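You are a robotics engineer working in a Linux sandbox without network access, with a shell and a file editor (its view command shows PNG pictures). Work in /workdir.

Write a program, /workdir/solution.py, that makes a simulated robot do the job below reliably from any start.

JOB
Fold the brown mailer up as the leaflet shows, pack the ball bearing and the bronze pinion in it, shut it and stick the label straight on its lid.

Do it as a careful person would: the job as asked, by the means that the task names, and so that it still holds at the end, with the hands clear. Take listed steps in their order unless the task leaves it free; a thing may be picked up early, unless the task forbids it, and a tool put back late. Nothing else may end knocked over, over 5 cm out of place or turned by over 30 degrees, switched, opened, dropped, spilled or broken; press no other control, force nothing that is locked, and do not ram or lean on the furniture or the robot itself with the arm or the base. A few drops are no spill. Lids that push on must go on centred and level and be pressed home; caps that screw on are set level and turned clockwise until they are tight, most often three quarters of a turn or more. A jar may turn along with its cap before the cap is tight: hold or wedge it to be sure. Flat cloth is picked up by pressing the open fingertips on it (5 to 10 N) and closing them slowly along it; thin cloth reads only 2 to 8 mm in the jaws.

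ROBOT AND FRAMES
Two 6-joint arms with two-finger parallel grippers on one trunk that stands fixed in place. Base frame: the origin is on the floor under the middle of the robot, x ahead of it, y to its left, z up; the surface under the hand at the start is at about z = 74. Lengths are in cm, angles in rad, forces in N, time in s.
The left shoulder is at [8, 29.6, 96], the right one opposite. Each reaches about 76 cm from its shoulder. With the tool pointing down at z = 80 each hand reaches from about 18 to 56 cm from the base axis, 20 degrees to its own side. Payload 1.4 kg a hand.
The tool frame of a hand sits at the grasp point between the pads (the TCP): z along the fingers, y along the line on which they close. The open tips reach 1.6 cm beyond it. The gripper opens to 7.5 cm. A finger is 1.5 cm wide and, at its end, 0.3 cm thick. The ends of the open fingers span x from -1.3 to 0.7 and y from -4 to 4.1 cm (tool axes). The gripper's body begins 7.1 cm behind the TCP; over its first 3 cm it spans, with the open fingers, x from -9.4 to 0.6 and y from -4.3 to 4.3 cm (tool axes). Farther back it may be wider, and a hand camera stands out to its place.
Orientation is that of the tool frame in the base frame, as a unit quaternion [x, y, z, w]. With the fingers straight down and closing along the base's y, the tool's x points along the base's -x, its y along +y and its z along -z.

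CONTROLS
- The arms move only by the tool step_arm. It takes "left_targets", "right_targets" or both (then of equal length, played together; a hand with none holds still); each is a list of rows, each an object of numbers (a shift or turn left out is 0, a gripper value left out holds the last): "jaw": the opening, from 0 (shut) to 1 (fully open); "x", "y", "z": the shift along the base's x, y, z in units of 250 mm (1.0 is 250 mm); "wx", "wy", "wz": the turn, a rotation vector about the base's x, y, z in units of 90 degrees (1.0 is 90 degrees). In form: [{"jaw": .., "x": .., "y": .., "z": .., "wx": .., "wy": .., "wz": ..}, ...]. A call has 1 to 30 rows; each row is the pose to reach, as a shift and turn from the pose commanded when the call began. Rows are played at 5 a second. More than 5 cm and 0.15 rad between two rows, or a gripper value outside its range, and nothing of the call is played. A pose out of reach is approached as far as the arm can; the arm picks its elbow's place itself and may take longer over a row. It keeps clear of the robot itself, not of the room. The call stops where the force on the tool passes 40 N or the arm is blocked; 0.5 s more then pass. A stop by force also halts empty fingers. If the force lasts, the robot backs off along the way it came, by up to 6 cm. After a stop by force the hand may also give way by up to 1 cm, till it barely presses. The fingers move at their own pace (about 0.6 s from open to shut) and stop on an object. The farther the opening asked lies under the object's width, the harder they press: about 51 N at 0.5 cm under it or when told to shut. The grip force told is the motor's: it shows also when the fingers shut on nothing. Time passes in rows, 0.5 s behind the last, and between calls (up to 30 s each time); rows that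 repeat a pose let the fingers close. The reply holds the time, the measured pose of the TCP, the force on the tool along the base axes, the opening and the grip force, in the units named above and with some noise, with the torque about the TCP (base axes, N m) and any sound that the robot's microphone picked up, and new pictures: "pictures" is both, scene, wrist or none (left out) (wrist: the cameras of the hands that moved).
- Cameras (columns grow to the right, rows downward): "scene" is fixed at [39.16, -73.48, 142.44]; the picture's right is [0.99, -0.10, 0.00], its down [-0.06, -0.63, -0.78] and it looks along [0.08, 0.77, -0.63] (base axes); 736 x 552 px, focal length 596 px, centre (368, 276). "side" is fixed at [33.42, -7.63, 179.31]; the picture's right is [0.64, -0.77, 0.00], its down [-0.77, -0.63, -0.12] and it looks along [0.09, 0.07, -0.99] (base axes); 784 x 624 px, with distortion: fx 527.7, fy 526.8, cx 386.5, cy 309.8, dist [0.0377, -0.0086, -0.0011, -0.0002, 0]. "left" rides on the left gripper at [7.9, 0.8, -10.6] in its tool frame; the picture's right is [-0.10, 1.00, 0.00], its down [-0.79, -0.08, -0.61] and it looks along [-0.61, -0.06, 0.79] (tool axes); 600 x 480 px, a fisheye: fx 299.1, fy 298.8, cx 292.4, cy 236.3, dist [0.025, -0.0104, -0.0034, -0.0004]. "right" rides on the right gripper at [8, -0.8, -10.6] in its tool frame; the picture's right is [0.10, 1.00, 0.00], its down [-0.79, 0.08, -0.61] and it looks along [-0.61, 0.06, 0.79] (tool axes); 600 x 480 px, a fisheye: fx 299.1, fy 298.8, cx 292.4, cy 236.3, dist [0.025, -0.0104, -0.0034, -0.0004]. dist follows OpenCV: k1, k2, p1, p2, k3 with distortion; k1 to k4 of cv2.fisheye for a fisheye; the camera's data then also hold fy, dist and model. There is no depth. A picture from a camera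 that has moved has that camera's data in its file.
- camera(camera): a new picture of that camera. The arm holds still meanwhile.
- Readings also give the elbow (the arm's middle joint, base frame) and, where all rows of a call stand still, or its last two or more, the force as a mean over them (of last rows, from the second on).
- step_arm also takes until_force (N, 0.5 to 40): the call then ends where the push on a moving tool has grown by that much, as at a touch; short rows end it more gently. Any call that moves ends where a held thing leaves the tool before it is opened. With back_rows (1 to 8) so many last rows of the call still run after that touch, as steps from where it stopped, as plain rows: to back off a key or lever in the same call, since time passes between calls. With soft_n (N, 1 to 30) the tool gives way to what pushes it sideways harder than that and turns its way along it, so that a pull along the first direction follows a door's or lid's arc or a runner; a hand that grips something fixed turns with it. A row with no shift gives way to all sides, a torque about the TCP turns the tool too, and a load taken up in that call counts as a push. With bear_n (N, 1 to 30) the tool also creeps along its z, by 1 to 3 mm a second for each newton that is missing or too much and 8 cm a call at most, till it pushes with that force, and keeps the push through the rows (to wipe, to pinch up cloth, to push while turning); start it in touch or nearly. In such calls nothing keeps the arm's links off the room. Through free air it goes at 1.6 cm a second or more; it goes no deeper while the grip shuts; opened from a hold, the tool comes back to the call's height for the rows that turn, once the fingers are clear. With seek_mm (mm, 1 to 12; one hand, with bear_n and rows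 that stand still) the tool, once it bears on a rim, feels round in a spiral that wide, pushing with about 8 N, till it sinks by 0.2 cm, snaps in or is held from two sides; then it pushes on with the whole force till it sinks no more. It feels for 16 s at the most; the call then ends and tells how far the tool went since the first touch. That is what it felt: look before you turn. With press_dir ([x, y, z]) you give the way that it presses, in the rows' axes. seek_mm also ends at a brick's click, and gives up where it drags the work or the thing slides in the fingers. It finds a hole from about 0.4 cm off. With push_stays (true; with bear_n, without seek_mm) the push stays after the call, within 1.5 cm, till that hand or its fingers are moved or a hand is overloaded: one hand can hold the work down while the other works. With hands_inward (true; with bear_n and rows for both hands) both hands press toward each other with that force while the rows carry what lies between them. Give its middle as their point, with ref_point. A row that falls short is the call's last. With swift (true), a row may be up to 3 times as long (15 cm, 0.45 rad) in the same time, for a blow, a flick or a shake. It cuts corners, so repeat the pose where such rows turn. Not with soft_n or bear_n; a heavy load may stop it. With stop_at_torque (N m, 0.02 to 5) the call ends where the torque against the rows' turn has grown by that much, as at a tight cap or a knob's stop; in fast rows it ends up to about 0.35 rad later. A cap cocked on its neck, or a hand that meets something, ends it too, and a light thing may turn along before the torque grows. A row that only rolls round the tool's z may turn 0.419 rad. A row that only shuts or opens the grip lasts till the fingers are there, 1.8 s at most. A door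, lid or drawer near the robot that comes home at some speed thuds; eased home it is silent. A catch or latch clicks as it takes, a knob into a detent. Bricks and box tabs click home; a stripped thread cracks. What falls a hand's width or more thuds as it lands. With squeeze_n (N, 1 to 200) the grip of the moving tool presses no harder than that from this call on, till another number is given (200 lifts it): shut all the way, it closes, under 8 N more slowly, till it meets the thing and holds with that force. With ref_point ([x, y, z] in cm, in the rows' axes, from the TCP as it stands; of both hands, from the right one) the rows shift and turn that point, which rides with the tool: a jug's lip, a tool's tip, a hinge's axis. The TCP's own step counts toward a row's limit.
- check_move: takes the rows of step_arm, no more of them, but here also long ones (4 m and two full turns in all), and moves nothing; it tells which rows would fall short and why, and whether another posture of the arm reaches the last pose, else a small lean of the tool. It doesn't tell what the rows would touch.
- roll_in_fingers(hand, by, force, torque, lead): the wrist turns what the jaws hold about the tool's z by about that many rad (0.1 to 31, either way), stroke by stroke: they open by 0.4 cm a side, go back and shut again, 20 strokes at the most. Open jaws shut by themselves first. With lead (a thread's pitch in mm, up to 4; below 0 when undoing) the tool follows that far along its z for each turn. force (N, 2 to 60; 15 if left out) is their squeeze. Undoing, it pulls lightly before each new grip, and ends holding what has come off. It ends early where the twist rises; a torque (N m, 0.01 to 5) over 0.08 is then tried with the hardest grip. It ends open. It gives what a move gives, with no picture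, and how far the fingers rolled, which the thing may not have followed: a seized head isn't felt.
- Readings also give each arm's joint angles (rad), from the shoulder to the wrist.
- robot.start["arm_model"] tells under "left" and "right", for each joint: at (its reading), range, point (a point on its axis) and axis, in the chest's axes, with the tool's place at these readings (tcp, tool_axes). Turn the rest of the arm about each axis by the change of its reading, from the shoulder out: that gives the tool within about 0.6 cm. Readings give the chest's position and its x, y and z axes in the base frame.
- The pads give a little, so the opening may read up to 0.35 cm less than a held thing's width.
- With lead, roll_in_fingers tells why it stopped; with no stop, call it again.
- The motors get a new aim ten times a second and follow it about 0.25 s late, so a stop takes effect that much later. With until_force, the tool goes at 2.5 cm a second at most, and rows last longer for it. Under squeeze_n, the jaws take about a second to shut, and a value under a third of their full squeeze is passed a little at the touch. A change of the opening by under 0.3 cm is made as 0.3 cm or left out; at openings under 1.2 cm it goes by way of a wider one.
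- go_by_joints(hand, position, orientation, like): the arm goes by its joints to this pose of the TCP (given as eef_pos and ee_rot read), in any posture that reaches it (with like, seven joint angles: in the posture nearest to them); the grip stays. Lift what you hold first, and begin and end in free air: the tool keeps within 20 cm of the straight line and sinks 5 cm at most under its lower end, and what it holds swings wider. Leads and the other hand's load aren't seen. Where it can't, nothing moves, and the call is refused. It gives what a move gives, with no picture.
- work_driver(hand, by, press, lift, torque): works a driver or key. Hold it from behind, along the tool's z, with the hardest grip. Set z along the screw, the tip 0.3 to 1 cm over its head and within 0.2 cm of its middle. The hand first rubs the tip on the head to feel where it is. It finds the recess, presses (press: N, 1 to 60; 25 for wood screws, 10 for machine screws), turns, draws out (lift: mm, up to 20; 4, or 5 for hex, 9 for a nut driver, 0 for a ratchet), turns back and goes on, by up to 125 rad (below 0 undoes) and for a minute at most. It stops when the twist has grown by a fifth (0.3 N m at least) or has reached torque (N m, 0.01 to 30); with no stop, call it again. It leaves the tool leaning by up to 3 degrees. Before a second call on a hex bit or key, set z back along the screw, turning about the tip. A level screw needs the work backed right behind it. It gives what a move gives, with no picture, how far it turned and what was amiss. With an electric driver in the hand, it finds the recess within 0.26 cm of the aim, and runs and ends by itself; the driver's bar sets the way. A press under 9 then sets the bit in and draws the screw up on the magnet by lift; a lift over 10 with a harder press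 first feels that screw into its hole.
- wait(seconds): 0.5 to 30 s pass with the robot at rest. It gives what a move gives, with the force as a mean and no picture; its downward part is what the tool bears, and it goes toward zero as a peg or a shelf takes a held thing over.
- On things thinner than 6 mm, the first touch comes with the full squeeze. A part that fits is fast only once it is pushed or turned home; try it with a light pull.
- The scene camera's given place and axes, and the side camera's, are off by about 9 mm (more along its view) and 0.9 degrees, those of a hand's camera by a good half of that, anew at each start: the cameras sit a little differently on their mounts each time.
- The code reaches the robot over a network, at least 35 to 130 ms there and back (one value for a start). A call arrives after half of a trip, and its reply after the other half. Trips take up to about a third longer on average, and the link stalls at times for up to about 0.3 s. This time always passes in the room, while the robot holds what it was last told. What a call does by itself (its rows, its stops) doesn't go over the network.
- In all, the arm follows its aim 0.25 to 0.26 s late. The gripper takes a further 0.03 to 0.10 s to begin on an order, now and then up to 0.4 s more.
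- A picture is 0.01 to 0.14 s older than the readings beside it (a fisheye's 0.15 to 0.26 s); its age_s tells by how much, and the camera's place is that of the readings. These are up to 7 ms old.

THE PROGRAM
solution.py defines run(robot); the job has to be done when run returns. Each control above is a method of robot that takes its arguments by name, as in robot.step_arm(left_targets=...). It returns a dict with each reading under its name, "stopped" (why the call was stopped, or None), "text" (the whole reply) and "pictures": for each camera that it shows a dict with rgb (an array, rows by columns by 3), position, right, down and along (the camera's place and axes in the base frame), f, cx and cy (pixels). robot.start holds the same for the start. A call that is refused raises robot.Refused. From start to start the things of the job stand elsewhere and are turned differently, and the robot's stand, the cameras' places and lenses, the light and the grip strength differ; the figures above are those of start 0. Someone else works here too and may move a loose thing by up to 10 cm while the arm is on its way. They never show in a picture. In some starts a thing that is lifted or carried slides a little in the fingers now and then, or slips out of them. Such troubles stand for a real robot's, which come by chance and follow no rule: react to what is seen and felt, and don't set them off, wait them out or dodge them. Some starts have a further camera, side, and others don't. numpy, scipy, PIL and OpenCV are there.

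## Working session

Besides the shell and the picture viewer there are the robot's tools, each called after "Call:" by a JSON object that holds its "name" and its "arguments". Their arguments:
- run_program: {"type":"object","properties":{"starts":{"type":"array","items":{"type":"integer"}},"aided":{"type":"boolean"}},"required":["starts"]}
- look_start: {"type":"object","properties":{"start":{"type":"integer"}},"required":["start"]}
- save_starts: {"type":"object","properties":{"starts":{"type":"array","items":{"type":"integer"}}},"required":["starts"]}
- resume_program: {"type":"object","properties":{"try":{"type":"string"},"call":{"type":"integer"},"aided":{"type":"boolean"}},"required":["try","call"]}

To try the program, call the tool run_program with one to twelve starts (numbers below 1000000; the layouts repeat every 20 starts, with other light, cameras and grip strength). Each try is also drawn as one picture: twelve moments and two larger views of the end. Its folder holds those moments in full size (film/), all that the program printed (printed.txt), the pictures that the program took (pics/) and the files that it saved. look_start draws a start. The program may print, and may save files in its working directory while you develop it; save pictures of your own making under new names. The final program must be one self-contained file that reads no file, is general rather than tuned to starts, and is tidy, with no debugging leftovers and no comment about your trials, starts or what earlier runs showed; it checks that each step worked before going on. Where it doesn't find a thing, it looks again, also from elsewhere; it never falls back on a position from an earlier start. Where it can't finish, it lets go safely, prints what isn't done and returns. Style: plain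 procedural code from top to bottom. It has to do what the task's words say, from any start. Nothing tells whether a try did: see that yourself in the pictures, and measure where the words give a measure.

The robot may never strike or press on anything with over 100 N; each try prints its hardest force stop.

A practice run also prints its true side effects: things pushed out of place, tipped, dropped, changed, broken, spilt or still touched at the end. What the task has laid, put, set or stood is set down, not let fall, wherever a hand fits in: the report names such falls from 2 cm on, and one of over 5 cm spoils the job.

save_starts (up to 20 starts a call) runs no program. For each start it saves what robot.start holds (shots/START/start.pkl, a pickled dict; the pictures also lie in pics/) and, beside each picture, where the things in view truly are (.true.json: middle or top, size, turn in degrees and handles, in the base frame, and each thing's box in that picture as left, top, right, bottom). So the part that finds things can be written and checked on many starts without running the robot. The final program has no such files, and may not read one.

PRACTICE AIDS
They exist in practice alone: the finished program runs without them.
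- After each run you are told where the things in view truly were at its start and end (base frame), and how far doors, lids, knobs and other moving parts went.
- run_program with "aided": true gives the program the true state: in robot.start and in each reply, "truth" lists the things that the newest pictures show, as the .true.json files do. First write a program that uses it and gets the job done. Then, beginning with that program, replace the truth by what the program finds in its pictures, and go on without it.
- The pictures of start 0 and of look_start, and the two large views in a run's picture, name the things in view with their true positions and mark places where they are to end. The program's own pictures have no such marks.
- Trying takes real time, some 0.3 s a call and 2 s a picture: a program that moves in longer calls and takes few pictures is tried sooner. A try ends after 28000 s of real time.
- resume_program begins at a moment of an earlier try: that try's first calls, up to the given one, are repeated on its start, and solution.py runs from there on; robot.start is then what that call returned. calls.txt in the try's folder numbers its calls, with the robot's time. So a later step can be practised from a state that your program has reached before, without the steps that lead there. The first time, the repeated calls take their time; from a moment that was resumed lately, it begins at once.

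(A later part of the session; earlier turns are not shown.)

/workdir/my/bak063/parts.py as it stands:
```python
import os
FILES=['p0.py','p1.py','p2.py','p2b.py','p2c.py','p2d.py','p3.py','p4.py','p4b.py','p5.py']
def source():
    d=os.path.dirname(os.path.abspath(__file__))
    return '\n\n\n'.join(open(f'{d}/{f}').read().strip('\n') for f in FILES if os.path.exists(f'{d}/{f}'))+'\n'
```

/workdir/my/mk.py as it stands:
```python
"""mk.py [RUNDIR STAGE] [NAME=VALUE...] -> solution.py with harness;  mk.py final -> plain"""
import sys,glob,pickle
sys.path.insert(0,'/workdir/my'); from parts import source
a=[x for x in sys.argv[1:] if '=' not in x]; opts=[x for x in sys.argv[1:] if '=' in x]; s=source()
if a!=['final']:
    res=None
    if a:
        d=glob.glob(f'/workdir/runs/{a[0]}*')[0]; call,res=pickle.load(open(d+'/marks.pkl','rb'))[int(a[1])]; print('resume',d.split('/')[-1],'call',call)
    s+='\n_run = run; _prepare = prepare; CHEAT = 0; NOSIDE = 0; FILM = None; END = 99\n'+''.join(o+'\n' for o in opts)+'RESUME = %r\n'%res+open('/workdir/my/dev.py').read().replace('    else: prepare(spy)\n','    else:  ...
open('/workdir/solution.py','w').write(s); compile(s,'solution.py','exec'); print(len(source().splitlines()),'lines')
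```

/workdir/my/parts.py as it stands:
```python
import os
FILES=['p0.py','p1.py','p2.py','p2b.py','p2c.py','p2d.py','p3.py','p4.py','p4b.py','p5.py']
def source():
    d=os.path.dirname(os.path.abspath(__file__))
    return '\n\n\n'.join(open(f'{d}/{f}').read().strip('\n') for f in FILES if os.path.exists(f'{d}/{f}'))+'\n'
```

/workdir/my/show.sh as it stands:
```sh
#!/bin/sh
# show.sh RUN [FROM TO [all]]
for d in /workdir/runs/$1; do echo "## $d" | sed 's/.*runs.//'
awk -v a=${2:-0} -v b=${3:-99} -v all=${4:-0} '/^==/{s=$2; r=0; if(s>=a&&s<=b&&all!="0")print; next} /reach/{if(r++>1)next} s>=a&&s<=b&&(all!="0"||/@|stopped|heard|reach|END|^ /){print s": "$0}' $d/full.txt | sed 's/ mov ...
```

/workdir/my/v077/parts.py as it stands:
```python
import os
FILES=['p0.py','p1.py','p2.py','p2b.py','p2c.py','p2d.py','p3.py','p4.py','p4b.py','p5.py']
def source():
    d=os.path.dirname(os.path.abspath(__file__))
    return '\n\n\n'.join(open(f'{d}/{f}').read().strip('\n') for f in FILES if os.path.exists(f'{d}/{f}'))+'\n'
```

Call:
{"name": "run_program", "arguments": {"starts": [27,1021,2042,3066,4088,5109,6130,7151], "aided": true}}

```text
start 27: the program ran to its end; ended at 652 s after 427 calls; force stops 0; side effects: none; picture: runs/079_start27/film.png
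truly, at the start (base frame, cm): brown mailer middle [44.5, 2.5, 74.1], turned -85.0 degrees; ball bearing middle [45.0, 35.5, 76.0], turned -90.0 degrees; brown mailer inside top [44.9, 2.6, 74.3], turned -85.0 degrees; bronze pinion middle [55.0, 35.5, 76.0], turned -90.0 degrees; label middle [50.0, -26.7, 81.5], turned -120.0 degrees; brown mailer right front ear middle [36.8, -9.8, 74.1], turned to -0.0 degrees (shut 90.0, open 0.0); brown mailer front wall middle [35.6, 1.7, 74.1], turned to 0.0 degrees (shut 90.0, open 0.0); brown mailer right outer wall middle [45.7, -9.8, 74.1], turned to -0.0 degrees (shut 90.0, open 0.0); brown mailer left front ear middle [34.6, 13.3, 74.1], turned to -0.0 degrees (shut 90.0, open 0.0); brown mailer right wall top middle [46.0, -13.2, 74.1], turned to 0.0 degrees (shut 90.0, open 0.0); brown mailer right inner wall middle [46.3, -16.5, 74.1], turned to 0.0 degrees (shut 90.0, open 0.0); brown mailer left outer wall middle [43.3, 14.9, 74.1], turned to -0.0 degrees (shut 90.0, open 0.0); brown mailer right back ear middle [54.4, -8.2, 74.1], turned to 0.0 degrees (shut 90.0, open 0.0); brown mailer back wall middle [53.4, 3.4, 74.1], turned to -0.0 degrees (shut 90.0, open 0.0); brown mailer left wall top middle [43.0, 18.3, 74.1], turned to 0.0 degrees (shut 90.0, open 0.0); brown mailer left inner wall middle [42.7, 21.6, 74.1], turned to 0.0 degrees (shut 90.0, open 0.0)
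truly, at the end (base frame, cm): label middle [41.6, 1.5, 80.2], turned -88.0 degrees; brown mailer right wall top middle [42.0, -5.4, 80.3], turned to 90.0 degrees (shut 90.0, open 0.0); brown mailer right outer wall middle [42.0, -5.8, 77.2], turned to 89.5 degrees (shut 90.0, open 0.0); brown mailer right lid wing middle [42.0, -4.5, 77.8], turned to 91.8 degrees (shut 90.0, open 0.0); brown mailer right inner wall middle [42.0, -5.1, 77.3], turned to 89.3 degrees (shut 90.0, open 0.0); brown mailer left wall top middle [41.8, 12.6, 80.2], turned to 90.5 degrees (shut 90.0, open 0.0); brown mailer lid middle [41.9, 3.6, 80.0], turned to 91.1 degrees (shut 90.0, open 0.0); brown mailer front wall middle [36.0, 3.5, 77.2], turned to 89.2 degrees (shut 90.0, open 0.0); brown mailer tuck flap middle [36.3, 3.5, 77.1], turned to 88.5 degrees (shut 90.0, open 0.0); parts board middle [50.1, 35.4, 74.6], turned -89.0 degrees; brown mailer left outer wall middle [41.8, 12.9, 77.2], turned to 89.6 degrees (shut 90.0, open 0.0); brown mailer left inner wall middle [41.8, 12.2, 77.2], turned to 88.8 degrees (shut 90.0, open 0.0); brown mailer left lid wing middle [41.8, 11.7, 77.8], turned to 92.3 degrees (shut 90.0, open 0.0); label feeder middle [53.8, -28.9, 77.7], turned -120.0 degrees; brown mailer back wall middle [47.8, 3.7, 77.2], turned to 91.2 degrees (shut 90.0, open 0.0)
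truly, parts that move: brown mailer right front ear turns from 90 (shut) to 0 (open) degrees: -0 at the start, -77.8 to 161.6 on the way, 89.5 at the end; brown mailer front wall turns from 90 (shut) to 0 (open) degrees: 0 at the start, 0 to 161.1 on the way, 89.2 at the end; brown mailer right outer wall turns from 90 (shut) to 0 (open) degrees: -0 at the start, -0.2 to 90.4 on the way, 89.5 at the end; brown mailer left front ear turns from 90 (shut) to 0 (open) degrees: -0 at the start, -77.8 to 162.7 on the way, 89.5 at the end; brown mailer right wall top turns from 90 (shut) to 0 (open) degrees: 0 at the start, -0.2 to 99.4 on the way, 90 at the end; brown mailer right inner wall turns from 90 (shut) to 0 (open) degrees: 0 at the start, 0 to 105.9 on the way, 89.3 at the end; brown mailer left outer wall turns from 90 (shut) to 0 (open) degrees: -0 at the start, -0 to 90.4 on the way, 89.6 at the end; brown mailer right back ear turns from 90 (shut) to 0 (open) degrees: 0 at the start, -27 to 165.6 on the way, 89.5 at the end

start 1021: the program ran to its end; ended at 410 s after 262 calls; force stops 2, the hardest at 44 N; side effects: none; picture: runs/079_start1021/film.png
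truly, at the start (base frame, cm): brown mailer middle [42.1, 0.8, 74.1], turned -86.0 degrees; ball bearing middle [44.6, 33.2, 76.0], turned -86.0 degrees; brown mailer inside top [42.5, 0.8, 74.3], turned -86.0 degrees; bronze pinion middle [54.6, 33.9, 76.0], turned -86.0 degrees; label middle [44.1, -33.3, 81.5], turned -90.0 degrees; brown mailer right front ear middle [34.1, -11.4, 74.1], turned to -0.0 degrees (shut 90.0, open 0.0); brown mailer front wall middle [33.2, 0.2, 74.1], turned to 0.0 degrees (shut 90.0, open 0.0); brown mailer right outer wall middle [42.9, -11.6, 74.1], turned to -0.0 degrees (shut 90.0, open 0.0); brown mailer right wall top middle [43.1, -15.0, 74.1], turned to 0.0 degrees (shut 90.0, open 0.0); brown mailer right inner wall middle [43.4, -18.3, 74.1], turned to 0.0 degrees (shut 90.0, open 0.0); brown mailer left front ear middle [32.5, 11.8, 74.1], turned to -0.0 degrees (shut 90.0, open 0.0); brown mailer right back ear middle [51.7, -10.2, 74.1], turned to 0.0 degrees (shut 90.0, open 0.0); brown mailer left outer wall middle [41.3, 13.1, 74.1], turned to -0.0 degrees (shut 90.0, open 0.0); brown mailer back wall middle [51.0, 1.4, 74.1], turned to -0.0 degrees (shut 90.0, open 0.0); brown mailer left wall top middle [41.1, 16.5, 74.1], turned to 0.0 degrees (shut 90.0, open 0.0); label feeder middle [48.6, -33.3, 77.7], turned -90.0 degrees
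truly, at the end (base frame, cm): brown mailer middle [37.5, 2.0, 74.1], turned -89.0 degrees; ball bearing middle [44.6, 33.2, 76.0], turned -86.0 degrees; brown mailer inside top [37.9, 2.0, 74.3], turned -89.0 degrees; bronze pinion middle [54.6, 33.9, 76.0], turned -86.0 degrees; label middle [44.1, -33.3, 81.5], turned -90.0 degrees; brown mailer left inner wall middle [37.4, 18.0, 81.1], turned to 1.2 degrees (shut 90.0, open 0.0); brown mailer left wall top middle [37.4, 16.1, 78.4], turned to 14.0 degrees (shut 90.0, open 0.0); brown mailer left lid wing middle [44.5, 12.5, 86.0], turned to 0.0 degrees (shut 90.0, open 0.0); brown mailer right lid wing middle [44.7, -8.4, 86.0], turned to 0.1 degrees (shut 90.0, open 0.0); brown mailer right inner wall middle [37.7, -17.2, 74.2], turned to 0.2 degrees (shut 90.0, open 0.0); label feeder middle [48.6, -33.3, 77.7], turned -90.0 degrees; brown mailer left outer wall middle [37.4, 13.6, 76.1], turned to 40.3 degrees (shut 90.0, open 0.0); parts board middle [49.6, 33.5, 74.6], turned -86.0 degrees; brown mailer right wall top middle [37.7, -13.8, 74.2], turned to -0.1 degrees (shut 90.0, open 0.0); brown mailer left front ear middle [33.7, 11.2, 77.4], turned to 83.7 degrees (shut 90.0, open 0.0); brown mailer left back ear middle [41.0, 11.3, 77.3], turned to 83.8 degrees (shut 90.0, open 0.0)
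truly, parts that move: brown mailer right front ear turns from 90 (shut) to 0 (open) degrees: -0 at the start, -76.8 to 162.8 on the way, 88.3 at the end; brown mailer front wall turns from 90 (shut) to 0 (open) degrees: 0 at the start, 0 to 160.9 on the way, 82.3 at the end; brown mailer right outer wall turns from 90 (shut) to 0 (open) degrees: -0 at the start, -0 to 2.1 on the way, 0.1 at the end; brown mailer right wall top turns from 90 (shut) to 0 (open) degrees: 0 at the start, -0.3 to 0 on the way, -0.1 at the end; brown mailer right inner wall turns from 90 (shut) to 0 (open) degrees: 0 at the start, 0 to 0.3 on the way, 0.2 at the end; brown mailer left front ear turns from 90 (shut) to 0 (open) degrees: -0 at the start, -76.8 to 161.3 on the way, 83.7 at the end; brown mailer right back ear turns from 90 (shut) to 0 (open) degrees: 0 at the start, -28.3 to 166.4 on the way, 88 at the end; brown mailer left outer wall turns from 90 (shut) to 0 (open) degrees: -0 at the start, -0 to 79.8 on the way, 40.3 at the end
Could not crease the back wall: the blank does not slide to the edge.
Could not fold the left wall: the arm stopped (stopped in row 8 (left hand): the force on the tool passed its limit at 44 N (the readings are from after the stop); the commanded pose is now the measured one).
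Not done: fold the left wall, raise the right wall, fold the right wall, pack the ball bearing, pack the bronze pinion, crease the wings, fold the wings, fold the tuck flap, shut the lid, peel the label, stick the label on

start 2042: the program ran to its end; ended at 645 s after 408 calls; force stops 0; side effects: none; picture: runs/079_start2042/film.png
truly, at the start (base frame, cm): brown mailer middle [43.0, -0.7, 74.1], turned -83.0 degrees; ball bearing middle [45.4, 35.4, 76.0], turned -93.0 degrees; brown mailer inside top [43.4, -0.7, 74.3], turned -83.0 degrees; bronze pinion middle [55.4, 34.9, 76.0], turned -93.0 degrees; label middle [47.3, -33.3, 81.5], turned -70.0 degrees; brown mailer right front ear middle [35.6, -13.3, 74.1], turned to -0.0 degrees (shut 90.0, open 0.0); brown mailer front wall middle [34.1, -1.8, 74.1], turned to 0.0 degrees (shut 90.0, open 0.0); brown mailer right outer wall middle [44.4, -13.0, 74.1], turned to -0.0 degrees (shut 90.0, open 0.0); brown mailer right wall top middle [44.8, -16.4, 74.1], turned to 0.0 degrees (shut 90.0, open 0.0); brown mailer right inner wall middle [45.2, -19.7, 74.1], turned to 0.0 degrees (shut 90.0, open 0.0); brown mailer right back ear middle [53.1, -11.2, 74.1], turned to 0.0 degrees (shut 90.0, open 0.0); brown mailer left front ear middle [32.9, 9.8, 74.1], turned to -0.0 degrees (shut 90.0, open 0.0); brown mailer back wall middle [51.9, 0.3, 74.1], turned to -0.0 degrees (shut 90.0, open 0.0); label feeder middle [51.5, -31.8, 77.7], turned -70.0 degrees; brown mailer left outer wall middle [41.5, 11.6, 74.1], turned to -0.0 degrees (shut 90.0, open 0.0); parts board middle [50.4, 35.2, 74.6], turned -93.0 degrees
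truly, at the end (base frame, cm): brown mailer middle [42.9, 0.7, 74.1], turned -78.0 degrees; ball bearing middle [43.6, 3.9, 75.1], turned -89.0 degrees; brown mailer inside top [43.3, 0.8, 74.3], turned -78.0 degrees; bronze pinion middle [40.4, -0.6, 75.1], turned -93.0 degrees; label middle [42.9, -1.6, 80.2], turned -79.0 degrees; brown mailer right wall top middle [44.8, -8.1, 80.3], turned to 89.4 degrees (shut 90.0, open 0.0); brown mailer right front ear middle [41.5, -8.8, 77.1], turned to 89.5 degrees (shut 90.0, open 0.0); brown mailer right outer wall middle [44.8, -8.4, 77.2], turned to 89.5 degrees (shut 90.0, open 0.0); brown mailer right lid wing middle [44.6, -7.2, 77.8], turned to 93.0 degrees (shut 90.0, open 0.0); brown mailer right inner wall middle [44.7, -7.7, 77.3], turned to 89.9 degrees (shut 90.0, open 0.0); brown mailer right back ear middle [47.9, -7.4, 77.0], turned to 89.5 degrees (shut 90.0, open 0.0); label feeder middle [51.5, -31.8, 77.7], turned -69.0 degrees; brown mailer lid middle [42.9, 0.7, 80.0], turned to 91.1 degrees (shut 90.0, open 0.0); brown mailer front wall middle [37.1, -0.5, 77.2], turned to 89.2 degrees (shut 90.0, open 0.0); brown mailer tuck flap middle [37.4, -0.5, 77.1], turned to 88.5 degrees (shut 90.0, open 0.0); parts board middle [50.4, 35.2, 74.6], turned -92.0 degrees
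truly, parts that move: brown mailer right front ear turns from 90 (shut) to 0 (open) degrees: -0 at the start, -77.6 to 162.3 on the way, 89.5 at the end; brown mailer front wall turns from 90 (shut) to 0 (open) degrees: 0 at the start, 0 to 161.1 on the way, 89.2 at the end; brown mailer right outer wall turns from 90 (shut) to 0 (open) degrees: -0 at the start, -0.2 to 90.4 on the way, 89.5 at the end; brown mailer right wall top turns from 90 (shut) to 0 (open) degrees: 0 at the start, -0.2 to 99.3 on the way, 89.4 at the end; brown mailer right inner wall turns from 90 (shut) to 0 (open) degrees: 0 at the start, 0 to 110.5 on the way, 89.9 at the end; brown mailer right back ear turns from 90 (shut) to 0 (open) degrees: 0 at the start, -28.9 to 163.4 on the way, 89.5 at the end; brown mailer left front ear turns from 90 (shut) to 0 (open) degrees: -0 at the start, -77.6 to 164.7 on the way, 89.5 at the end; brown mailer back wall turns from 90 (shut) to 0 (open) degrees: -0 at the start, -0 to 149.7 on the way, 91.2 at the end

start 3066: the program ran to its end; ended at 657 s after 416 calls; force stops 0; side effects: none; picture: runs/079_start3066/film.png
truly, at the start (base frame, cm): brown mailer middle [45.4, 4.3, 74.1], turned -113.0 degrees; ball bearing middle [46.0, 34.4, 76.0], turned -86.0 degrees; brown mailer inside top [45.8, 4.2, 74.3], turned -113.0 degrees; bronze pinion middle [55.9, 35.1, 76.0], turned -86.0 degrees; label middle [48.5, -27.5, 81.5], turned -68.0 degrees; brown mailer right front ear middle [32.7, -2.9, 74.1], turned to -0.0 degrees (shut 90.0, open 0.0); brown mailer right inner wall middle [37.9, -13.2, 74.1], turned to 0.0 degrees (shut 90.0, open 0.0); brown mailer right wall top middle [39.2, -10.2, 74.1],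 turned to 0.0 degrees (shut 90.0, open 0.0); brown mailer right outer wall middle [40.5, -7.1, 74.1], turned to -0.0 degrees (shut 90.0, open 0.0); brown mailer front wall middle [37.2, 7.9, 74.1], turned to 0.0 degrees (shut 90.0, open 0.0); brown mailer right back ear middle [48.9, -9.8, 74.1], turned to 0.0 degrees (shut 90.0, open 0.0); brown mailer back wall middle [53.7, 0.8, 74.1], turned to -0.0 degrees (shut 90.0, open 0.0); brown mailer left front ear middle [41.9, 18.5, 74.1], turned to -0.0 degrees (shut 90.0, open 0.0); label feeder middle [52.7, -25.8, 77.7], turned -68.0 degrees; brown mailer right lid wing middle [57.7, -12.3, 74.1], turned to 0.0 degrees (shut 90.0, open 0.0); parts board middle [50.9, 34.7, 74.6], turned -86.0 degrees
truly, at the end (base frame, cm): brown mailer middle [42.9, 1.3, 74.1], turned -75.0 degrees; ball bearing middle [44.0, 4.7, 75.1], turned -79.0 degrees; brown mailer inside top [43.3, 1.4, 74.3], turned -75.0 degrees; bronze pinion middle [41.3, -0.5, 75.1], turned -80.0 degrees; label middle [43.1, -0.9, 80.2], turned -76.0 degrees; brown mailer right wall top middle [45.2, -7.4, 80.3], turned to 89.8 degrees (shut 90.0, open 0.0); brown mailer right front ear middle [41.9, -8.3, 77.1], turned to 89.5 degrees (shut 90.0, open 0.0); label feeder middle [52.7, -25.8, 77.7], turned -68.0 degrees; brown mailer right outer wall middle [45.2, -7.8, 77.2], turned to 89.5 degrees (shut 90.0, open 0.0); brown mailer right lid wing middle [44.9, -6.6, 77.8], turned to 91.9 degrees (shut 90.0, open 0.0); brown mailer right inner wall middle [45.1, -7.1, 77.3], turned to 89.5 degrees (shut 90.0, open 0.0); brown mailer lid middle [42.9, 1.3, 80.0], turned to 91.1 degrees (shut 90.0, open 0.0); brown mailer front wall middle [37.1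, -0.2, 77.2], turned to 89.2 degrees (shut 90.0, open 0.0); brown mailer tuck flap middle [37.4, -0.1, 77.1], turned to 88.5 degrees (shut 90.0, open 0.0); brown mailer left wall top middle [40.6, 10.0, 80.2], turned to 92.9 degrees (shut 90.0, open 0.0); parts board middle [51.0, 34.7, 74.6], turned -86.0 degrees
truly, parts that move: brown mailer right front ear turns from 90 (shut) to 0 (open) degrees: -0 at the start, -78.8 to 162.9 on the way, 89.5 at the end; brown mailer right inner wall turns from 90 (shut) to 0 (open) degrees: 0 at the start, 0 to 106.7 on the way, 89.5 at the end; brown mailer right wall top turns from 90 (shut) to 0 (open) degrees: 0 at the start, -0.2 to 98.3 on the way, 89.8 at the end; brown mailer right outer wall turns from 90 (shut) to 0 (open) degrees: -0 at the start, -0.3 to 90.4 on the way, 89.5 at the end; brown mailer front wall turns from 90 (shut) to 0 (open) degrees: 0 at the start, 0 to 161.4 on the way, 89.2 at the end; brown mailer right back ear turns from 90 (shut) to 0 (open) degrees: 0 at the start, -30.3 to 166.7 on the way, 89.5 at the end; brown mailer back wall turns from 90 (shut) to 0 (open) degrees: -0 at the start, -0 to 150.2 on the way, 91.2 at the end; brown mailer left front ear turns from 90 (shut) to 0 (open) degrees: -0 at the start, -78.8 to 162 on the way, 89.5 at the end

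start 4088: the program ran to its end; ended at 631 s after 442 calls; force stops 0; side effects: none; picture: runs/079_start4088/film.png
truly, at the start (base frame, cm): brown mailer middle [45.0, 4.8, 74.1], turned -107.0 degrees; ball bearing middle [44.1, 35.1, 76.0], turned -90.0 degrees; brown mailer inside top [45.4, 4.7, 74.3], turned -107.0 degrees; bronze pinion middle [54.1, 35.1, 76.0], turned -90.0 degrees; label middle [47.1, -28.9, 81.5], turned -99.0 degrees; brown mailer right front ear middle [33.2, -3.7, 74.1], turned to -0.0 degrees (shut 90.0, open 0.0); brown mailer left front ear middle [39.9, 18.5, 74.1], turned to -0.0 degrees (shut 90.0, open 0.0); brown mailer right wall top middle [40.4, -10.3, 74.1], turned to 0.0 degrees (shut 90.0, open 0.0); brown mailer right outer wall middle [41.4, -7.0, 74.1], turned to -0.0 degrees (shut 90.0, open 0.0); brown mailer right inner wall middle [39.4, -13.5, 74.1], turned to 0.0 degrees (shut 90.0, open 0.0); brown mailer front wall middle [36.4, 7.4, 74.1], turned to 0.0 degrees (shut 90.0, open 0.0); brown mailer left outer wall middle [48.6, 16.7, 74.1], turned to -0.0 degrees (shut 90.0, open 0.0); brown mailer left wall top middle [49.6, 19.9, 74.1], turned to 0.0 degrees (shut 90.0, open 0.0); brown mailer left inner wall middle [50.6, 23.1, 74.1], turned to 0.0 degrees (shut 90.0, open 0.0); brown mailer right back ear middle [50.0, -8.9, 74.1], turned to 0.0 degrees (shut 90.0, open 0.0); parts board middle [49.1, 35.1, 74.6], turned -90.0 degrees
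truly, at the end (base frame, cm): label middle [40.2, 1.5, 80.2], turned -88.0 degrees; brown mailer right wall top middle [40.8, -5.3, 80.3], turned to 90.0 degrees (shut 90.0, open 0.0); brown mailer right outer wall middle [40.8, -5.6, 77.2], turned to 89.5 degrees (shut 90.0, open 0.0); brown mailer right lid wing middle [40.8, -4.4, 77.8], turned to 91.8 degrees (shut 90.0, open 0.0); brown mailer right inner wall middle [40.8, -4.9, 77.2], turned to 89.3 degrees (shut 90.0, open 0.0); brown mailer left wall top middle [40.3, 12.7, 80.3], turned to 89.0 degrees (shut 90.0, open 0.0); brown mailer lid middle [40.6, 3.7, 80.0], turned to 91.1 degrees (shut 90.0, open 0.0); brown mailer front wall middle [34.6, 3.6, 77.2], turned to 89.2 degrees (shut 90.0, open 0.0); brown mailer tuck flap middle [34.9, 3.6, 77.1], turned to 88.5 degrees (shut 90.0, open 0.0); brown mailer left outer wall middle [40.3, 13.1, 77.2], turned to 89.5 degrees (shut 90.0, open 0.0); parts board middle [49.1, 35.1, 74.6], turned -90.0 degrees; label feeder middle [51.6, -29.6, 77.7], turned -99.0 degrees; brown mailer left inner wall middle [40.3, 12.4, 77.3], turned to 90.3 degrees (shut 90.0, open 0.0); brown mailer left lid wing middle [40.4, 11.8, 77.8], turned to 92.2 degrees (shut 90.0, open 0.0); brown mailer back wall middle [46.4, 3.9, 77.2], turned to 91.2 degrees (shut 90.0, open 0.0)
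truly, parts that move: brown mailer right front ear turns from 90 (shut) to 0 (open) degrees: -0 at the start, -75 to 162 on the way, 89.5 at the end; brown mailer left front ear turns from 90 (shut) to 0 (open) degrees: -0 at the start, -75 to 162.3 on the way, 89.5 at the end; brown mailer right wall top turns from 90 (shut) to 0 (open) degrees: 0 at the start, -0.2 to 99.4 on the way, 90 at the end; brown mailer right outer wall turns from 90 (shut) to 0 (open) degrees: -0 at the start, -0.1 to 90.4 on the way, 89.5 at the end; brown mailer right inner wall turns from 90 (shut) to 0 (open) degrees: 0 at the start, 0 to 106.5 on the way, 89.3 at the end; brown mailer front wall turns from 90 (shut) to 0 (open) degrees: 0 at the start, 0 to 160.5 on the way, 89.2 at the end; brown mailer left outer wall turns from 90 (shut) to 0 (open) degrees: -0 at the start, -0 to 90.4 on the way, 89.5 at the end; brown mailer left wall top turns from 90 (shut) to 0 (open) degrees: 0 at the start, 0 to 90.3 on the way, 89 at the end

start 5109: the program ran to its end; ended at 652 s after 462 calls; force stops 0; side effects: none; picture: runs/079_start5109/film.png
truly, at the start (base frame, cm): brown mailer middle [44.9, 4.4, 74.1], turned -109.0 degrees; ball bearing middle [45.1, 34.8, 76.0], turned -74.0 degrees; brown mailer inside top [45.3, 4.3, 74.3], turned -109.0 degrees; bronze pinion middle [54.8, 37.6, 76.0], turned -74.0 degrees; label middle [49.3, -34.4, 81.5], turned -78.0 degrees; brown mailer right front ear middle [32.8, -3.7, 74.1], turned to -0.0 degrees (shut 90.0, open 0.0); brown mailer right wall top middle [39.7, -10.5, 74.1], turned to 0.0 degrees (shut 90.0, open 0.0); brown mailer right inner wall middle [38.7, -13.6, 74.1], turned to 0.0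 degrees (shut 90.0, open 0.0); brown mailer right outer wall middle [40.9, -7.3, 74.1], turned to -0.0 degrees (shut 90.0, open 0.0); brown mailer front wall middle [36.5, 7.3, 74.1], turned to 0.0 degrees (shut 90.0, open 0.0); brown mailer right back ear middle [49.4, -9.4, 74.1], turned to 0.0 degrees (shut 90.0, open 0.0); parts board middle [49.9, 36.2, 74.6], turned -74.0 degrees; brown mailer back wall middle [53.4, 1.5, 74.1], turned to -0.0 degrees (shut 90.0, open 0.0); brown mailer left front ear middle [40.4, 18.3, 74.1], turned to -0.0 degrees (shut 90.0, open 0.0); brown mailer left outer wall middle [49.0, 16.1, 74.1], turned to -0.0 degrees (shut 90.0, open 0.0); brown mailer right lid wing middle [58.3, -11.3, 74.1], turned to 0.0 degrees (shut 90.0, open 0.0)
truly, at the end (base frame, cm): brown mailer middle [42.5, 1.0, 74.1], turned -77.0 degrees; brown mailer inside top [42.9, 1.0, 74.3], turned -77.0 degrees; label middle [42.4, -1.4, 80.2], turned -77.0 degrees; brown mailer right wall top middle [44.5, -7.8, 80.3], turned to 90.0 degrees (shut 90.0, open 0.0); brown mailer right front ear middle [41.2, -8.6, 77.1], turned to 89.5 degrees (shut 90.0, open 0.0); brown mailer right outer wall middle [44.5, -8.2, 77.2], turned to 89.5 degrees (shut 90.0, open 0.0); brown mailer right lid wing middle [44.3, -6.9, 77.8], turned to 92.7 degrees (shut 90.0, open 0.0); brown mailer right inner wall middle [44.4, -7.5, 77.3], turned to 89.4 degrees (shut 90.0, open 0.0); label feeder middle [53.7, -33.5, 77.7], turned -78.0 degrees; brown mailer lid middle [42.5, 1.0, 80.0], turned to 91.1 degrees (shut 90.0, open 0.0); brown mailer front wall middle [36.7, -0.4, 77.2], turned to 89.2 degrees (shut 90.0, open 0.0); brown mailer tuck flap middle [37.0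, -0.3, 77.1], turned to 88.5 degrees (shut 90.0, open 0.0); brown mailer left wall top middle [40.5, 9.8, 80.2], turned to 93.5 degrees (shut 90.0, open 0.0); parts board middle [50.0, 36.1, 74.6], turned -74.0 degrees; brown mailer left outer wall middle [40.4, 10.1, 77.2], turned to 89.6 degrees (shut 90.0, open 0.0); brown mailer back wall middle [48.2, 2.2, 77.2], turned to 91.2 degrees (shut 90.0, open 0.0)
truly, parts that move: brown mailer right front ear turns from 90 (shut) to 0 (open) degrees: -0 at the start, -77.4 to 161.3 on the way, 89.5 at the end; brown mailer right wall top turns from 90 (shut) to 0 (open) degrees: 0 at the start, -0.2 to 98.3 on the way, 90 at the end; brown mailer right inner wall turns from 90 (shut) to 0 (open) degrees: 0 at the start, 0 to 105.7 on the way, 89.4 at the end; brown mailer right outer wall turns from 90 (shut) to 0 (open) degrees: -0 at the start, -0.2 to 90.4 on the way, 89.5 at the end; brown mailer front wall turns from 90 (shut) to 0 (open) degrees: 0 at the start, 0 to 161 on the way, 89.2 at the end; brown mailer right back ear turns from 90 (shut) to 0 (open) degrees: 0 at the start, -32 to 163.7 on the way, 89.5 at the end; brown mailer back wall turns from 90 (shut) to 0 (open) degrees: -0 at the start, -0 to 150.7 on the way, 91.2 at the end; brown mailer left front ear turns from 90 (shut) to 0 (open) degrees: -0 at the start, -77.4 to 163.9 on the way, 89.5 at the end

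start 6130: the program ran to its end; ended at 666 s after 446 calls; force stops 0; side effects: none; picture: runs/079_start6130/film.png
truly, at the start (base frame, cm): brown mailer middle [45.2, 6.2, 74.1], turned -105.0 degrees; ball bearing middle [45.4, 36.2, 76.0], turned -98.0 degrees; brown mailer inside top [45.6, 6.1, 74.3], turned -105.0 degrees; bronze pinion middle [55.3, 34.9, 76.0], turned -98.0 degrees; label middle [47.4, -30.3, 81.5], turned -60.0 degrees; brown mailer right front ear middle [33.7, -2.7, 74.1], turned to -0.0 degrees (shut 90.0, open 0.0); brown mailer left front ear middle [39.6, 19.7, 74.1], turned to -0.0 degrees (shut 90.0, open 0.0); brown mailer right wall top middle [41.1, -9.0, 74.1], turned to 0.0 degrees (shut 90.0, open 0.0); brown mailer right inner wall middle [40.3, -12.2, 74.1], turned to 0.0 degrees (shut 90.0, open 0.0); brown mailer right outer wall middle [42.0, -5.8, 74.1], turned to -0.0 degrees (shut 90.0, open 0.0); brown mailer front wall middle [36.5, 8.5, 74.1], turned to 0.0 degrees (shut 90.0, open 0.0); brown mailer left outer wall middle [48.4, 18.2, 74.1], turned to -0.0 degrees (shut 90.0, open 0.0); brown mailer left wall top middle [49.2, 21.5, 74.1], turned to 0.0 degrees (shut 90.0, open 0.0); brown mailer left inner wall middle [50.1, 24.7, 74.1], turned to 0.0 degrees (shut 90.0, open 0.0); parts board middle [50.3, 35.6, 74.6], turned -98.0 degrees; brown mailer right back ear middle [50.7, -7.3, 74.1], turned to 0.0 degrees (shut 90.0, open 0.0)
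truly, at the end (base frame, cm): brown mailer middle [41.4, 0.4, 74.1], turned -78.0 degrees; brown mailer inside top [41.8, 0.5, 74.3], turned -78.0 degrees; label middle [41.4, -2.0, 80.2], turned -77.0 degrees; brown mailer right wall top middle [43.4, -8.4, 80.3], turned to 89.4 degrees (shut 90.0, open 0.0); brown mailer right front ear middle [40.1, -9.2, 77.1], turned to 89.5 degrees (shut 90.0, open 0.0); brown mailer right outer wall middle [43.4, -8.8, 77.2], turned to 89.5 degrees (shut 90.0, open 0.0); brown mailer right lid wing middle [43.2, -7.5, 77.8], turned to 92.4 degrees (shut 90.0, open 0.0); brown mailer right inner wall middle [43.3, -8.1, 77.3], turned to 89.9 degrees (shut 90.0, open 0.0); label feeder middle [51.3, -28.0, 77.7], turned -60.0 degrees; brown mailer lid middle [41.4, 0.4, 80.0], turned to 91.1 degrees (shut 90.0, open 0.0); brown mailer front wall middle [35.6, -0.9, 77.2], turned to 89.2 degrees (shut 90.0, open 0.0); brown mailer tuck flap middle [35.9, -0.9, 77.1], turned to 88.5 degrees (shut 90.0, open 0.0); brown mailer left wall top middle [39.5, 9.2, 80.2], turned to 93.4 degrees (shut 90.0, open 0.0); parts board middle [50.3, 35.6, 74.6], turned -97.0 degrees; brown mailer left outer wall middle [39.4, 9.5, 77.2], turned to 89.6 degrees (shut 90.0, open 0.0); brown mailer back wall middle [47.1, 1.6, 77.2], turned to 91.2 degrees (shut 90.0, open 0.0)
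truly, parts that move: brown mailer right front ear turns from 90 (shut) to 0 (open) degrees: -0 at the start, -57.4 to 161.6 on the way, 89.5 at the end; brown mailer left front ear turns from 90 (shut) to 0 (open) degrees: -0 at the start, -57.4 to 162.7 on the way, 89.5 at the end; brown mailer right wall top turns from 90 (shut) to 0 (open) degrees: 0 at the start, -0.3 to 98.6 on the way, 89.4 at the end; brown mailer right inner wall turns from 90 (shut) to 0 (open) degrees: 0 at the start, 0 to 106.2 on the way, 89.9 at the end; brown mailer right outer wall turns from 90 (shut) to 0 (open) degrees: -0 at the start, -0.4 to 90.4 on the way, 89.5 at the end; brown mailer front wall turns from 90 (shut) to 0 (open) degrees: 0 at the start, 0 to 155.8 on the way, 89.2 at the end; brown mailer left outer wall turns from 90 (shut) to 0 (open) degrees: -0 at the start, -0 to 90.4 on the way, 89.6 at the end; brown mailer left wall top turns from 90 (shut) to 0 (open) degrees: 0 at the start, 0 to 98 on the way, 93.4 at the end

start 7151: the program ran to its end; ended at 647 s after 446 calls; force stops 0; side effects: none; picture: runs/079_start7151/film.png
truly, at the start (base frame, cm): brown mailer middle [45.1, 0.6, 74.1], turned -75.0 degrees; ball bearing middle [45.1, 33.4, 76.0], turned -85.0 degrees; brown mailer inside top [45.5, 0.7, 74.3], turned -75.0 degrees; bronze pinion middle [55.0, 34.2, 76.0], turned -85.0 degrees; label middle [46.7, -30.0, 81.5], turned -78.0 degrees; brown mailer front wall middle [36.5, -1.7, 74.1], turned to 0.0 degrees (shut 90.0, open 0.0); brown mailer right front ear middle [39.6, -12.9, 74.1], turned to -0.0 degrees (shut 90.0, open 0.0); brown mailer right outer wall middle [48.4, -11.4, 74.1], turned to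 -0.0 degrees (shut 90.0, open 0.0); brown mailer right wall top middle [49.2, -14.6, 74.1], turned to 0.0 degrees (shut 90.0, open 0.0); brown mailer left front ear middle [33.6, 9.5, 74.1], turned to -0.0 degrees (shut 90.0, open 0.0); brown mailer right inner wall middle [50.1, -17.9, 74.1], turned to 0.0 degrees (shut 90.0, open 0.0); brown mailer left outer wall middle [41.9, 12.6, 74.1], turned to -0.0 degrees (shut 90.0, open 0.0); brown mailer right back ear middle [56.7, -8.3, 74.1], turned to 0.0 degrees (shut 90.0, open 0.0); brown mailer back wall middle [53.8, 2.9, 74.1], turned to -0.0 degrees (shut 90.0, open 0.0); label feeder middle [51.1, -29.0, 77.7], turned -78.0 degrees; brown mailer left wall top middle [41.0, 15.8, 74.1], turned to 0.0 degrees (shut 90.0, open 0.0)
truly, at the end (base frame, cm): brown mailer middle [41.5, 0.7, 74.1], turned -77.0 degrees; brown mailer inside top [41.9, 0.8, 74.3], turned -77.0 degrees; label middle [41.4, -1.5, 80.2], turned -77.0 degrees; brown mailer right wall top middle [43.6, -8.1, 80.3], turned to 89.7 degrees (shut 90.0, open 0.0); brown mailer right front ear middle [40.3, -8.8, 77.1], turned to 89.5 degrees (shut 90.0, open 0.0); brown mailer right outer wall middle [43.6, -8.4, 77.2], turned to 89.5 degrees (shut 90.0, open 0.0); brown mailer right lid wing middle [43.4, -7.1, 77.8], turned to 92.6 degrees (shut 90.0, open 0.0); brown mailer right inner wall middle [43.5, -7.7, 77.3], turned to 89.6 degrees (shut 90.0, open 0.0); label feeder middle [51.1, -29.0, 77.7], turned -78.0 degrees; brown mailer lid middle [41.5, 0.7, 80.0], turned to 91.1 degrees (shut 90.0, open 0.0); brown mailer front wall middle [35.7, -0.6, 77.2], turned to 89.2 degrees (shut 90.0, open 0.0); brown mailer tuck flap middle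 [36.0, -0.6, 77.1], turned to 88.5 degrees (shut 90.0, open 0.0); brown mailer left wall top middle [39.5, 9.5, 80.2], turned to 92.7 degrees (shut 90.0, open 0.0); parts board middle [50.1, 33.7, 74.6], turned -85.0 degrees; brown mailer back wall middle [47.2, 2.1, 77.2], turned to 91.2 degrees (shut 90.0, open 0.0); brown mailer left outer wall middle [39.4, 9.8, 77.2], turned to 89.6 degrees (shut 90.0, open 0.0)
truly, parts that move: brown mailer front wall turns from 90 (shut) to 0 (open) degrees: 0 at the start, 0 to 161 on the way, 89.2 at the end; brown mailer right front ear turns from 90 (shut) to 0 (open) degrees: -0 at the start, -77.4 to 163.4 on the way, 89.5 at the end; brown mailer right outer wall turns from 90 (shut) to 0 (open) degrees: -0 at the start, -0.3 to 90.4 on the way, 89.5 at the end; brown mailer right wall top turns from 90 (shut) to 0 (open) degrees: 0 at the start, -0.2 to 99.2 on the way, 89.7 at the end; brown mailer left front ear turns from 90 (shut) to 0 (open) degrees: -0 at the start, -77.4 to 161.5 on the way, 89.5 at the end; brown mailer right inner wall turns from 90 (shut) to 0 (open) degrees: 0 at the start, 0 to 107.8 on the way, 89.6 at the end; brown mailer left outer wall turns from 90 (shut) to 0 (open) degrees: -0 at the start, -0 to 90.4 on the way, 89.6 at the end; brown mailer right back ear turns from 90 (shut) to 0 (open) degrees: 0 at the start, -27.6 to 167.1 on the way, 89.5 at the end
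```

```bash
cd /workdir/my; mkdir -p v079 && cp p*.py v079/; sh show.sh '079_start1021' 1 1 all | grep -v ': sf' | cut -c1-130 | head -50; sh show.sh '079_start1021' 6 7 all | cut -c1-150; grep calibrated ../runs/079_start1021/full.txt
```

```text
079_start1021
== 1 crease the back wall @ 103
1: 104 l F[-2 1 0] w0.0 g42 r F[-4 -2 1] w0.0 g42
1: @108 box [41.3 1.3 4.5] n650 ERR [ 0. -0. 0.] [41.3 1.3 4.5] t0 | 
1: 109 l F[1 0 9] w0.0 g42 r F[-1 -2 10] w0.0 g42
1: 110 l F[ 4 -3 8] w0.0 g42 r F[4 0 8] w0.0 g43
1: 111 l F[-2 1 1] w0.0 g42 r F[-1 -2 1] w0.0 g42
1: 112 l F[ 0 0 -2] w0.0 g42 r F[ 0 0 -2] w0.0 g43
1: @116 box [36.4 3.7 2.6] n528 ERR [ 0. -0. 0.2] [36.4 3.7 2.5] t0 | 
1: 117 l F[ 1 -1 8] w0.0 g42 r F[-1 0 12] w0.0 g42
1: 118 l F[-5 0 7] w0.0 g42 r F[ 5 -2 8] w0.0 g42
1: 119 l F[-1 0 0] w0.0 g42 r F[ 0 -1 2] w0.0 g42
1: 120 l F[-1 0 -2] w0.0 g42 r F[ 0 -1 -2] w0.0 g42
1: @124 box [36.7 4.4 -3. ] n502 ERR [-0.1 -0.1 0.5] [36.8 4.5 -3.5] t0 | 
1: 125 l F[2 0 8] w0.0 g42 r F[ 1 0 11] w0.0 g42
1: 126 l F[5 0 5] w0.0 g42 r F[-5 2 10] w0.0 g42
1: 127 l F[-1 0 0] w0.0 g43 r F[-4 -2 1] w0.0 g42
1: 128 l F[ 0 1 -1] w0.0 g42 r F[0 0 0] w0.0 g42
1: @132 box [36.2 3.9 2.8] n528 ERR [-0.1 -0. 0.3] [36.3 3.9 2.5] t0 | 
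1: 133 l F[0 1 8] w0.0 g43 r F[-2 0 12] w0.0 g42
1: 134 l F[-5 0 7] w0.0 g43 r F[ 5 -2 8] w0.0 g43
1: 135 l F[-2 0 -1] w0.0 g42 r F[0 1 2] w0.0 g43
1: FAILED RuntimeError('the blank does not slide to the edge')
1: 136 l F[ 2 -1 -2] w1.1 g0
1: 137 l F[ 0 0 -2] w7.45 g0
1: 138 r F[0 0 0] w1.1 g0
1: 139 r F[1 0 0] w7.46 g0
1: @143 box [36.6 3.9 -0.1] n653 ERR [-0. 0. 0.4] [36.6 3.9 -0.5] t0 | 
== 1 crease the back wall @ 143
1: 144 l F[-3 2 1] w0.0 g42 r F[-3 -2 1] w0.0 g42
1: @148 box [36.5 3.9 -0.1] n529 ERR [-0. 0. 0.4] [36.6 3.9 -0.5] t0 | 
1: 149 l F[ 0 -2 0] w7.5 g0 r F[-1 -1 1] w0.0 g43
1: 150 r F[ 0 0 26] w0.0 g41
1: 151 l F[-2 1 2] w7.5 g0
1: 152 l F[-3 2 -1] w7.5 g0
1: 153 l F[ 2 -1 -1] w7.5 g0
1: 154 l F[ 0 0 -2] w7.5 g0 r F[ 0 0 -2] w0.0 g42
1: 155 r F[ 0 -1 8] w0.0 g42
1: @159 box [36.5 3.9 -0.1] n497 ERR [-0. -0.1 0.4] [36.6 4. -0.5] t0 BA=16 | 
1: seen BA 15 want 15 true 16
079_start1021
== 6 raise the left wall @ 222
6: 223 l F[-1 0 2] w4.34 g0
6: sf l0.6 r0.2
6: 224 l F[0 0 1] w0.23 g54
6: sf l0.6 r0.2
6: 225 l F[ 1 0 12] w0.23 g55
6: sf l0.8 r0.2
6: 226 r F[1 0 1] w3.83 g0
6: sf l0.8 r0.3
6: 227 r F[1 0 0] w0.21 g55
6: sf l0.8 r0.2
6: 228 r F[-1 1 6] w0.2 g55
6: sf l0.8 r0.3
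6: 229 r F[-2 0 0] w0.21 g55
6: sf l0.8 r0.3
6: 230 r F[ 0 0 -1] w2.21 g0
6: sf l0.8 r0.2
6: 231 r F[-4 -3 1] w2.21 g0
6: sf l0.8 r0.3
6: 232 r F[-2 -1 2] w0.22 g54
6: sf l0.8 r0.2
6: 233 l F[-1 2 4] w0.23 g54
6: sf l0.6 r0.2
6: 234 l F[0 1 1] w3.73 g0
6: sf l0.6 r0.2
6: 235 l F[-3 -2 -1] w3.73 g0
6: sf l0.8 r0.2
6: @239 box [36. 3.9 -0.1] n509 ERR [-0. -0. 0.4] [36.1 3.9 -0.5] t0 rfe=90 rbe=90 BA=84 | BA:85/84
6: 240 r F[ 2 2 -2] w0.21 g55
6: sf l0.8 r0.1
6: 241 l F[-2 -2 2] w0.0 g42 r F[ 0 1 -2] w0.21 g55
6: sf l0.8 r0.7
6: 242 l F[ 2 1 -2] w0.0 g43
6: sf l0.8 r0.7
6: 243 l F[ 1 1 -2] w0.0 g42 r F[-1 -2 0] w0.21 g55
6: sf l0.7 r0.3
6: 244 l F[2 1 0] w0.0 g42
6: sf l0.9 r0.4
6: 245 r F[ 0 -3 2] w0.21 g55
6: sf l0.9 r0.6
6: @249 box [36.6 2.7 2.2] n365 ERR [-0. 0. -0.3] [36.6 2.7 2.5] t0 rfe=93 rbe=93 low=79 lwt=6 liw=6 | BA:85/84 low:83/79
6: seen low 82 want 85 true 79
== 7 fold the left wall @ 249
7: 250 l F[-4 7 9] w6.08 g1
7: sf l2.1 r0.6
7: 251 l F[0 0 3] w3.03 g5 stopped: stopped in row 14 (left hand): the held thing left the tool; the commanded pose is now the measured one
7: 252 l F[-9 11 34] w3.13 g11 r F[-3 -4 3] w0.21 g55
7: sf l2.7 r0.9
7: 253 l F[1 0 4] w3.02 g0 stopped: stopped in row 3 (left hand): the force on the tool passed its limit at 44 N (the readings are from after the stop
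7: 254 l F[1 0 8] w3.19 g9 r F[0 0 3] w0.2 g55 stopped: stopped in row 8 (left hand): the force on the tool passed its limit at 44 N (the readings are
7: FAILED RuntimeError('the arm stopped (stopped in row 8 (left hand): the force on the tool passed its limit at 44 N (the readings are from after the
7: 255 l F[0 0 2] w4.28 g1
7: sf l0.2 r0.0
7: 256 l F[-3 -1 -1] w7.47 g0
7: sf l0.1 @resolved r0.0
7: 257 r F[0 0 0] w1.3 g0
7: sf l0.1 r0.0
7: 258 r F[-3 1 -2] w7.46 g0
7: sf l0.1 r0.3 @resolved
7: @262 box [36.7 2.4 1.3] n664 ERR [ 0. -0.1 -0.2] [36.7 2.5 1.5] t0 rfe=88 FR=82 lfe=84 rbe=88 low=40 lwt=14 liw=1 | low:91/40
7: END [36.7 2.5 1.5] t0 
calibrated True [41.3  1.3  4.5] gauge [-0.8  0.5  0.5] ['scene', 'side'] [-1.   0.7  0.   2.9 -0.4  1.5  0.  -0.  -0.2  0.3 -0.5  0.  -0.3 -0.   0.6 -0.3 -0.4 -0. ] [ 0.5  1.  -0.   1.  -0.8 -1.2 -0.   0.  -0.2 -0.2 -1.   0.   0.1  0.1 -0.1 -0.3 -0.3 -0.1]
```

```bash
cd /workdir/my && python3 t42.py 079_start1021 6 1; for d in ../runs/07[79]_*; do grep -A2 '^== [79]' $d/full.txt | grep -v '^==\|^--' | tr '\n' ' ' | cut -c1-150; echo $d | sed 's/.*_start//'; done; python3 mk.py 079_start1021 7 'FILM=(7,7,2)' END=8
```

```text
213 l F[-1  0  2] w6.22 g1 sf l0.6 r0.5 253 r F[-1 -2  2] w6.22 g0 sf l0.5 r0.7 
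0
217 l F[0 1 2] w5.99 g0 sf l0.6 r0.6 263 r F[-2 -2  1] w6.07 g1 sf l0.6 r0.6 
18
213 l F[0 0 3] w6.05 g0 sf l0.7 r0.5 253 r F[-1 -2  2] w6.19 g1 sf l0.4 r0.5 
24
217 l F[-1  1  2] w6.21 g1 sf l0.6 r0.5 262 r F[-1 -2  3] w6.08 g0 sf l0.4 r0.5 
25
217 l F[-1  0  3] w6.16 g1 sf l0.6 r0.4 262 r F[-1 -2  2] w6.16 g0 sf l0.4 r0.6 
27
213 l F[-1  1  3] w6.04 g0 sf l0.6 r0.6 253 r F[ 0 -1  2] w6.21 g1 sf l0.4 r0.6 
3
217 l F[-3  1  2] w6.09 g0 sf l0.7 r0.6 263 r F[-1 -2  2] w6.21 g1 sf l0.4 r0.6 
33
234 l F[-1  0  2] w6.06 g0 sf l0.7 r0.9 279 r F[-1 -2  2] w6.21 g1 sf l0.5 r0.7 
36
250 l F[-4  7  9] w6.08 g1 sf l2.1 r0.6 
1021
207 l F[-2  1  2] w6.2 g1 sf l0.6 r0.5 247 r F[-1 -2  2] w6.12 g1 sf l0.6 r0.6 
2042
218 l F[-1  0  2] w6.19 g1 sf l0.6 r0.6 263 r F[-2 -2  3] w6.04 g0 sf l0.4 r0.7 
27
214 l F[-2  1  2] w6.21 g0 sf l0.7 r0.5 254 r F[-1 -1  2] w6.05 g0 sf l0.4 r0.5 
3066
226 l F[0 0 2] w6.05 g0 sf l0.8 r0.5 278 r F[ 0 -2  2] w6.05 g1 sf l0.3 r0.5 
4088
226 l F[-2  2  3] w6.22 g1 sf l0.6 r0.5 271 r F[ 1 -1  2] w6.21 g1 sf l0.4 r0.5 
5109
226 l F[-1  1  3] w6.06 g0 sf l0.7 r0.5 271 r F[-1 -1  2] w6.2 g0 sf l0.6 r0.6 
6130
226 l F[-2  0  1] w6.21 g1 sf l0.7 r0.5 271 r F[-1 -2  2] w6.21 g1 sf l0.5 r0.6 
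7151
resume 079_start1021 call 249
1400 lines
```

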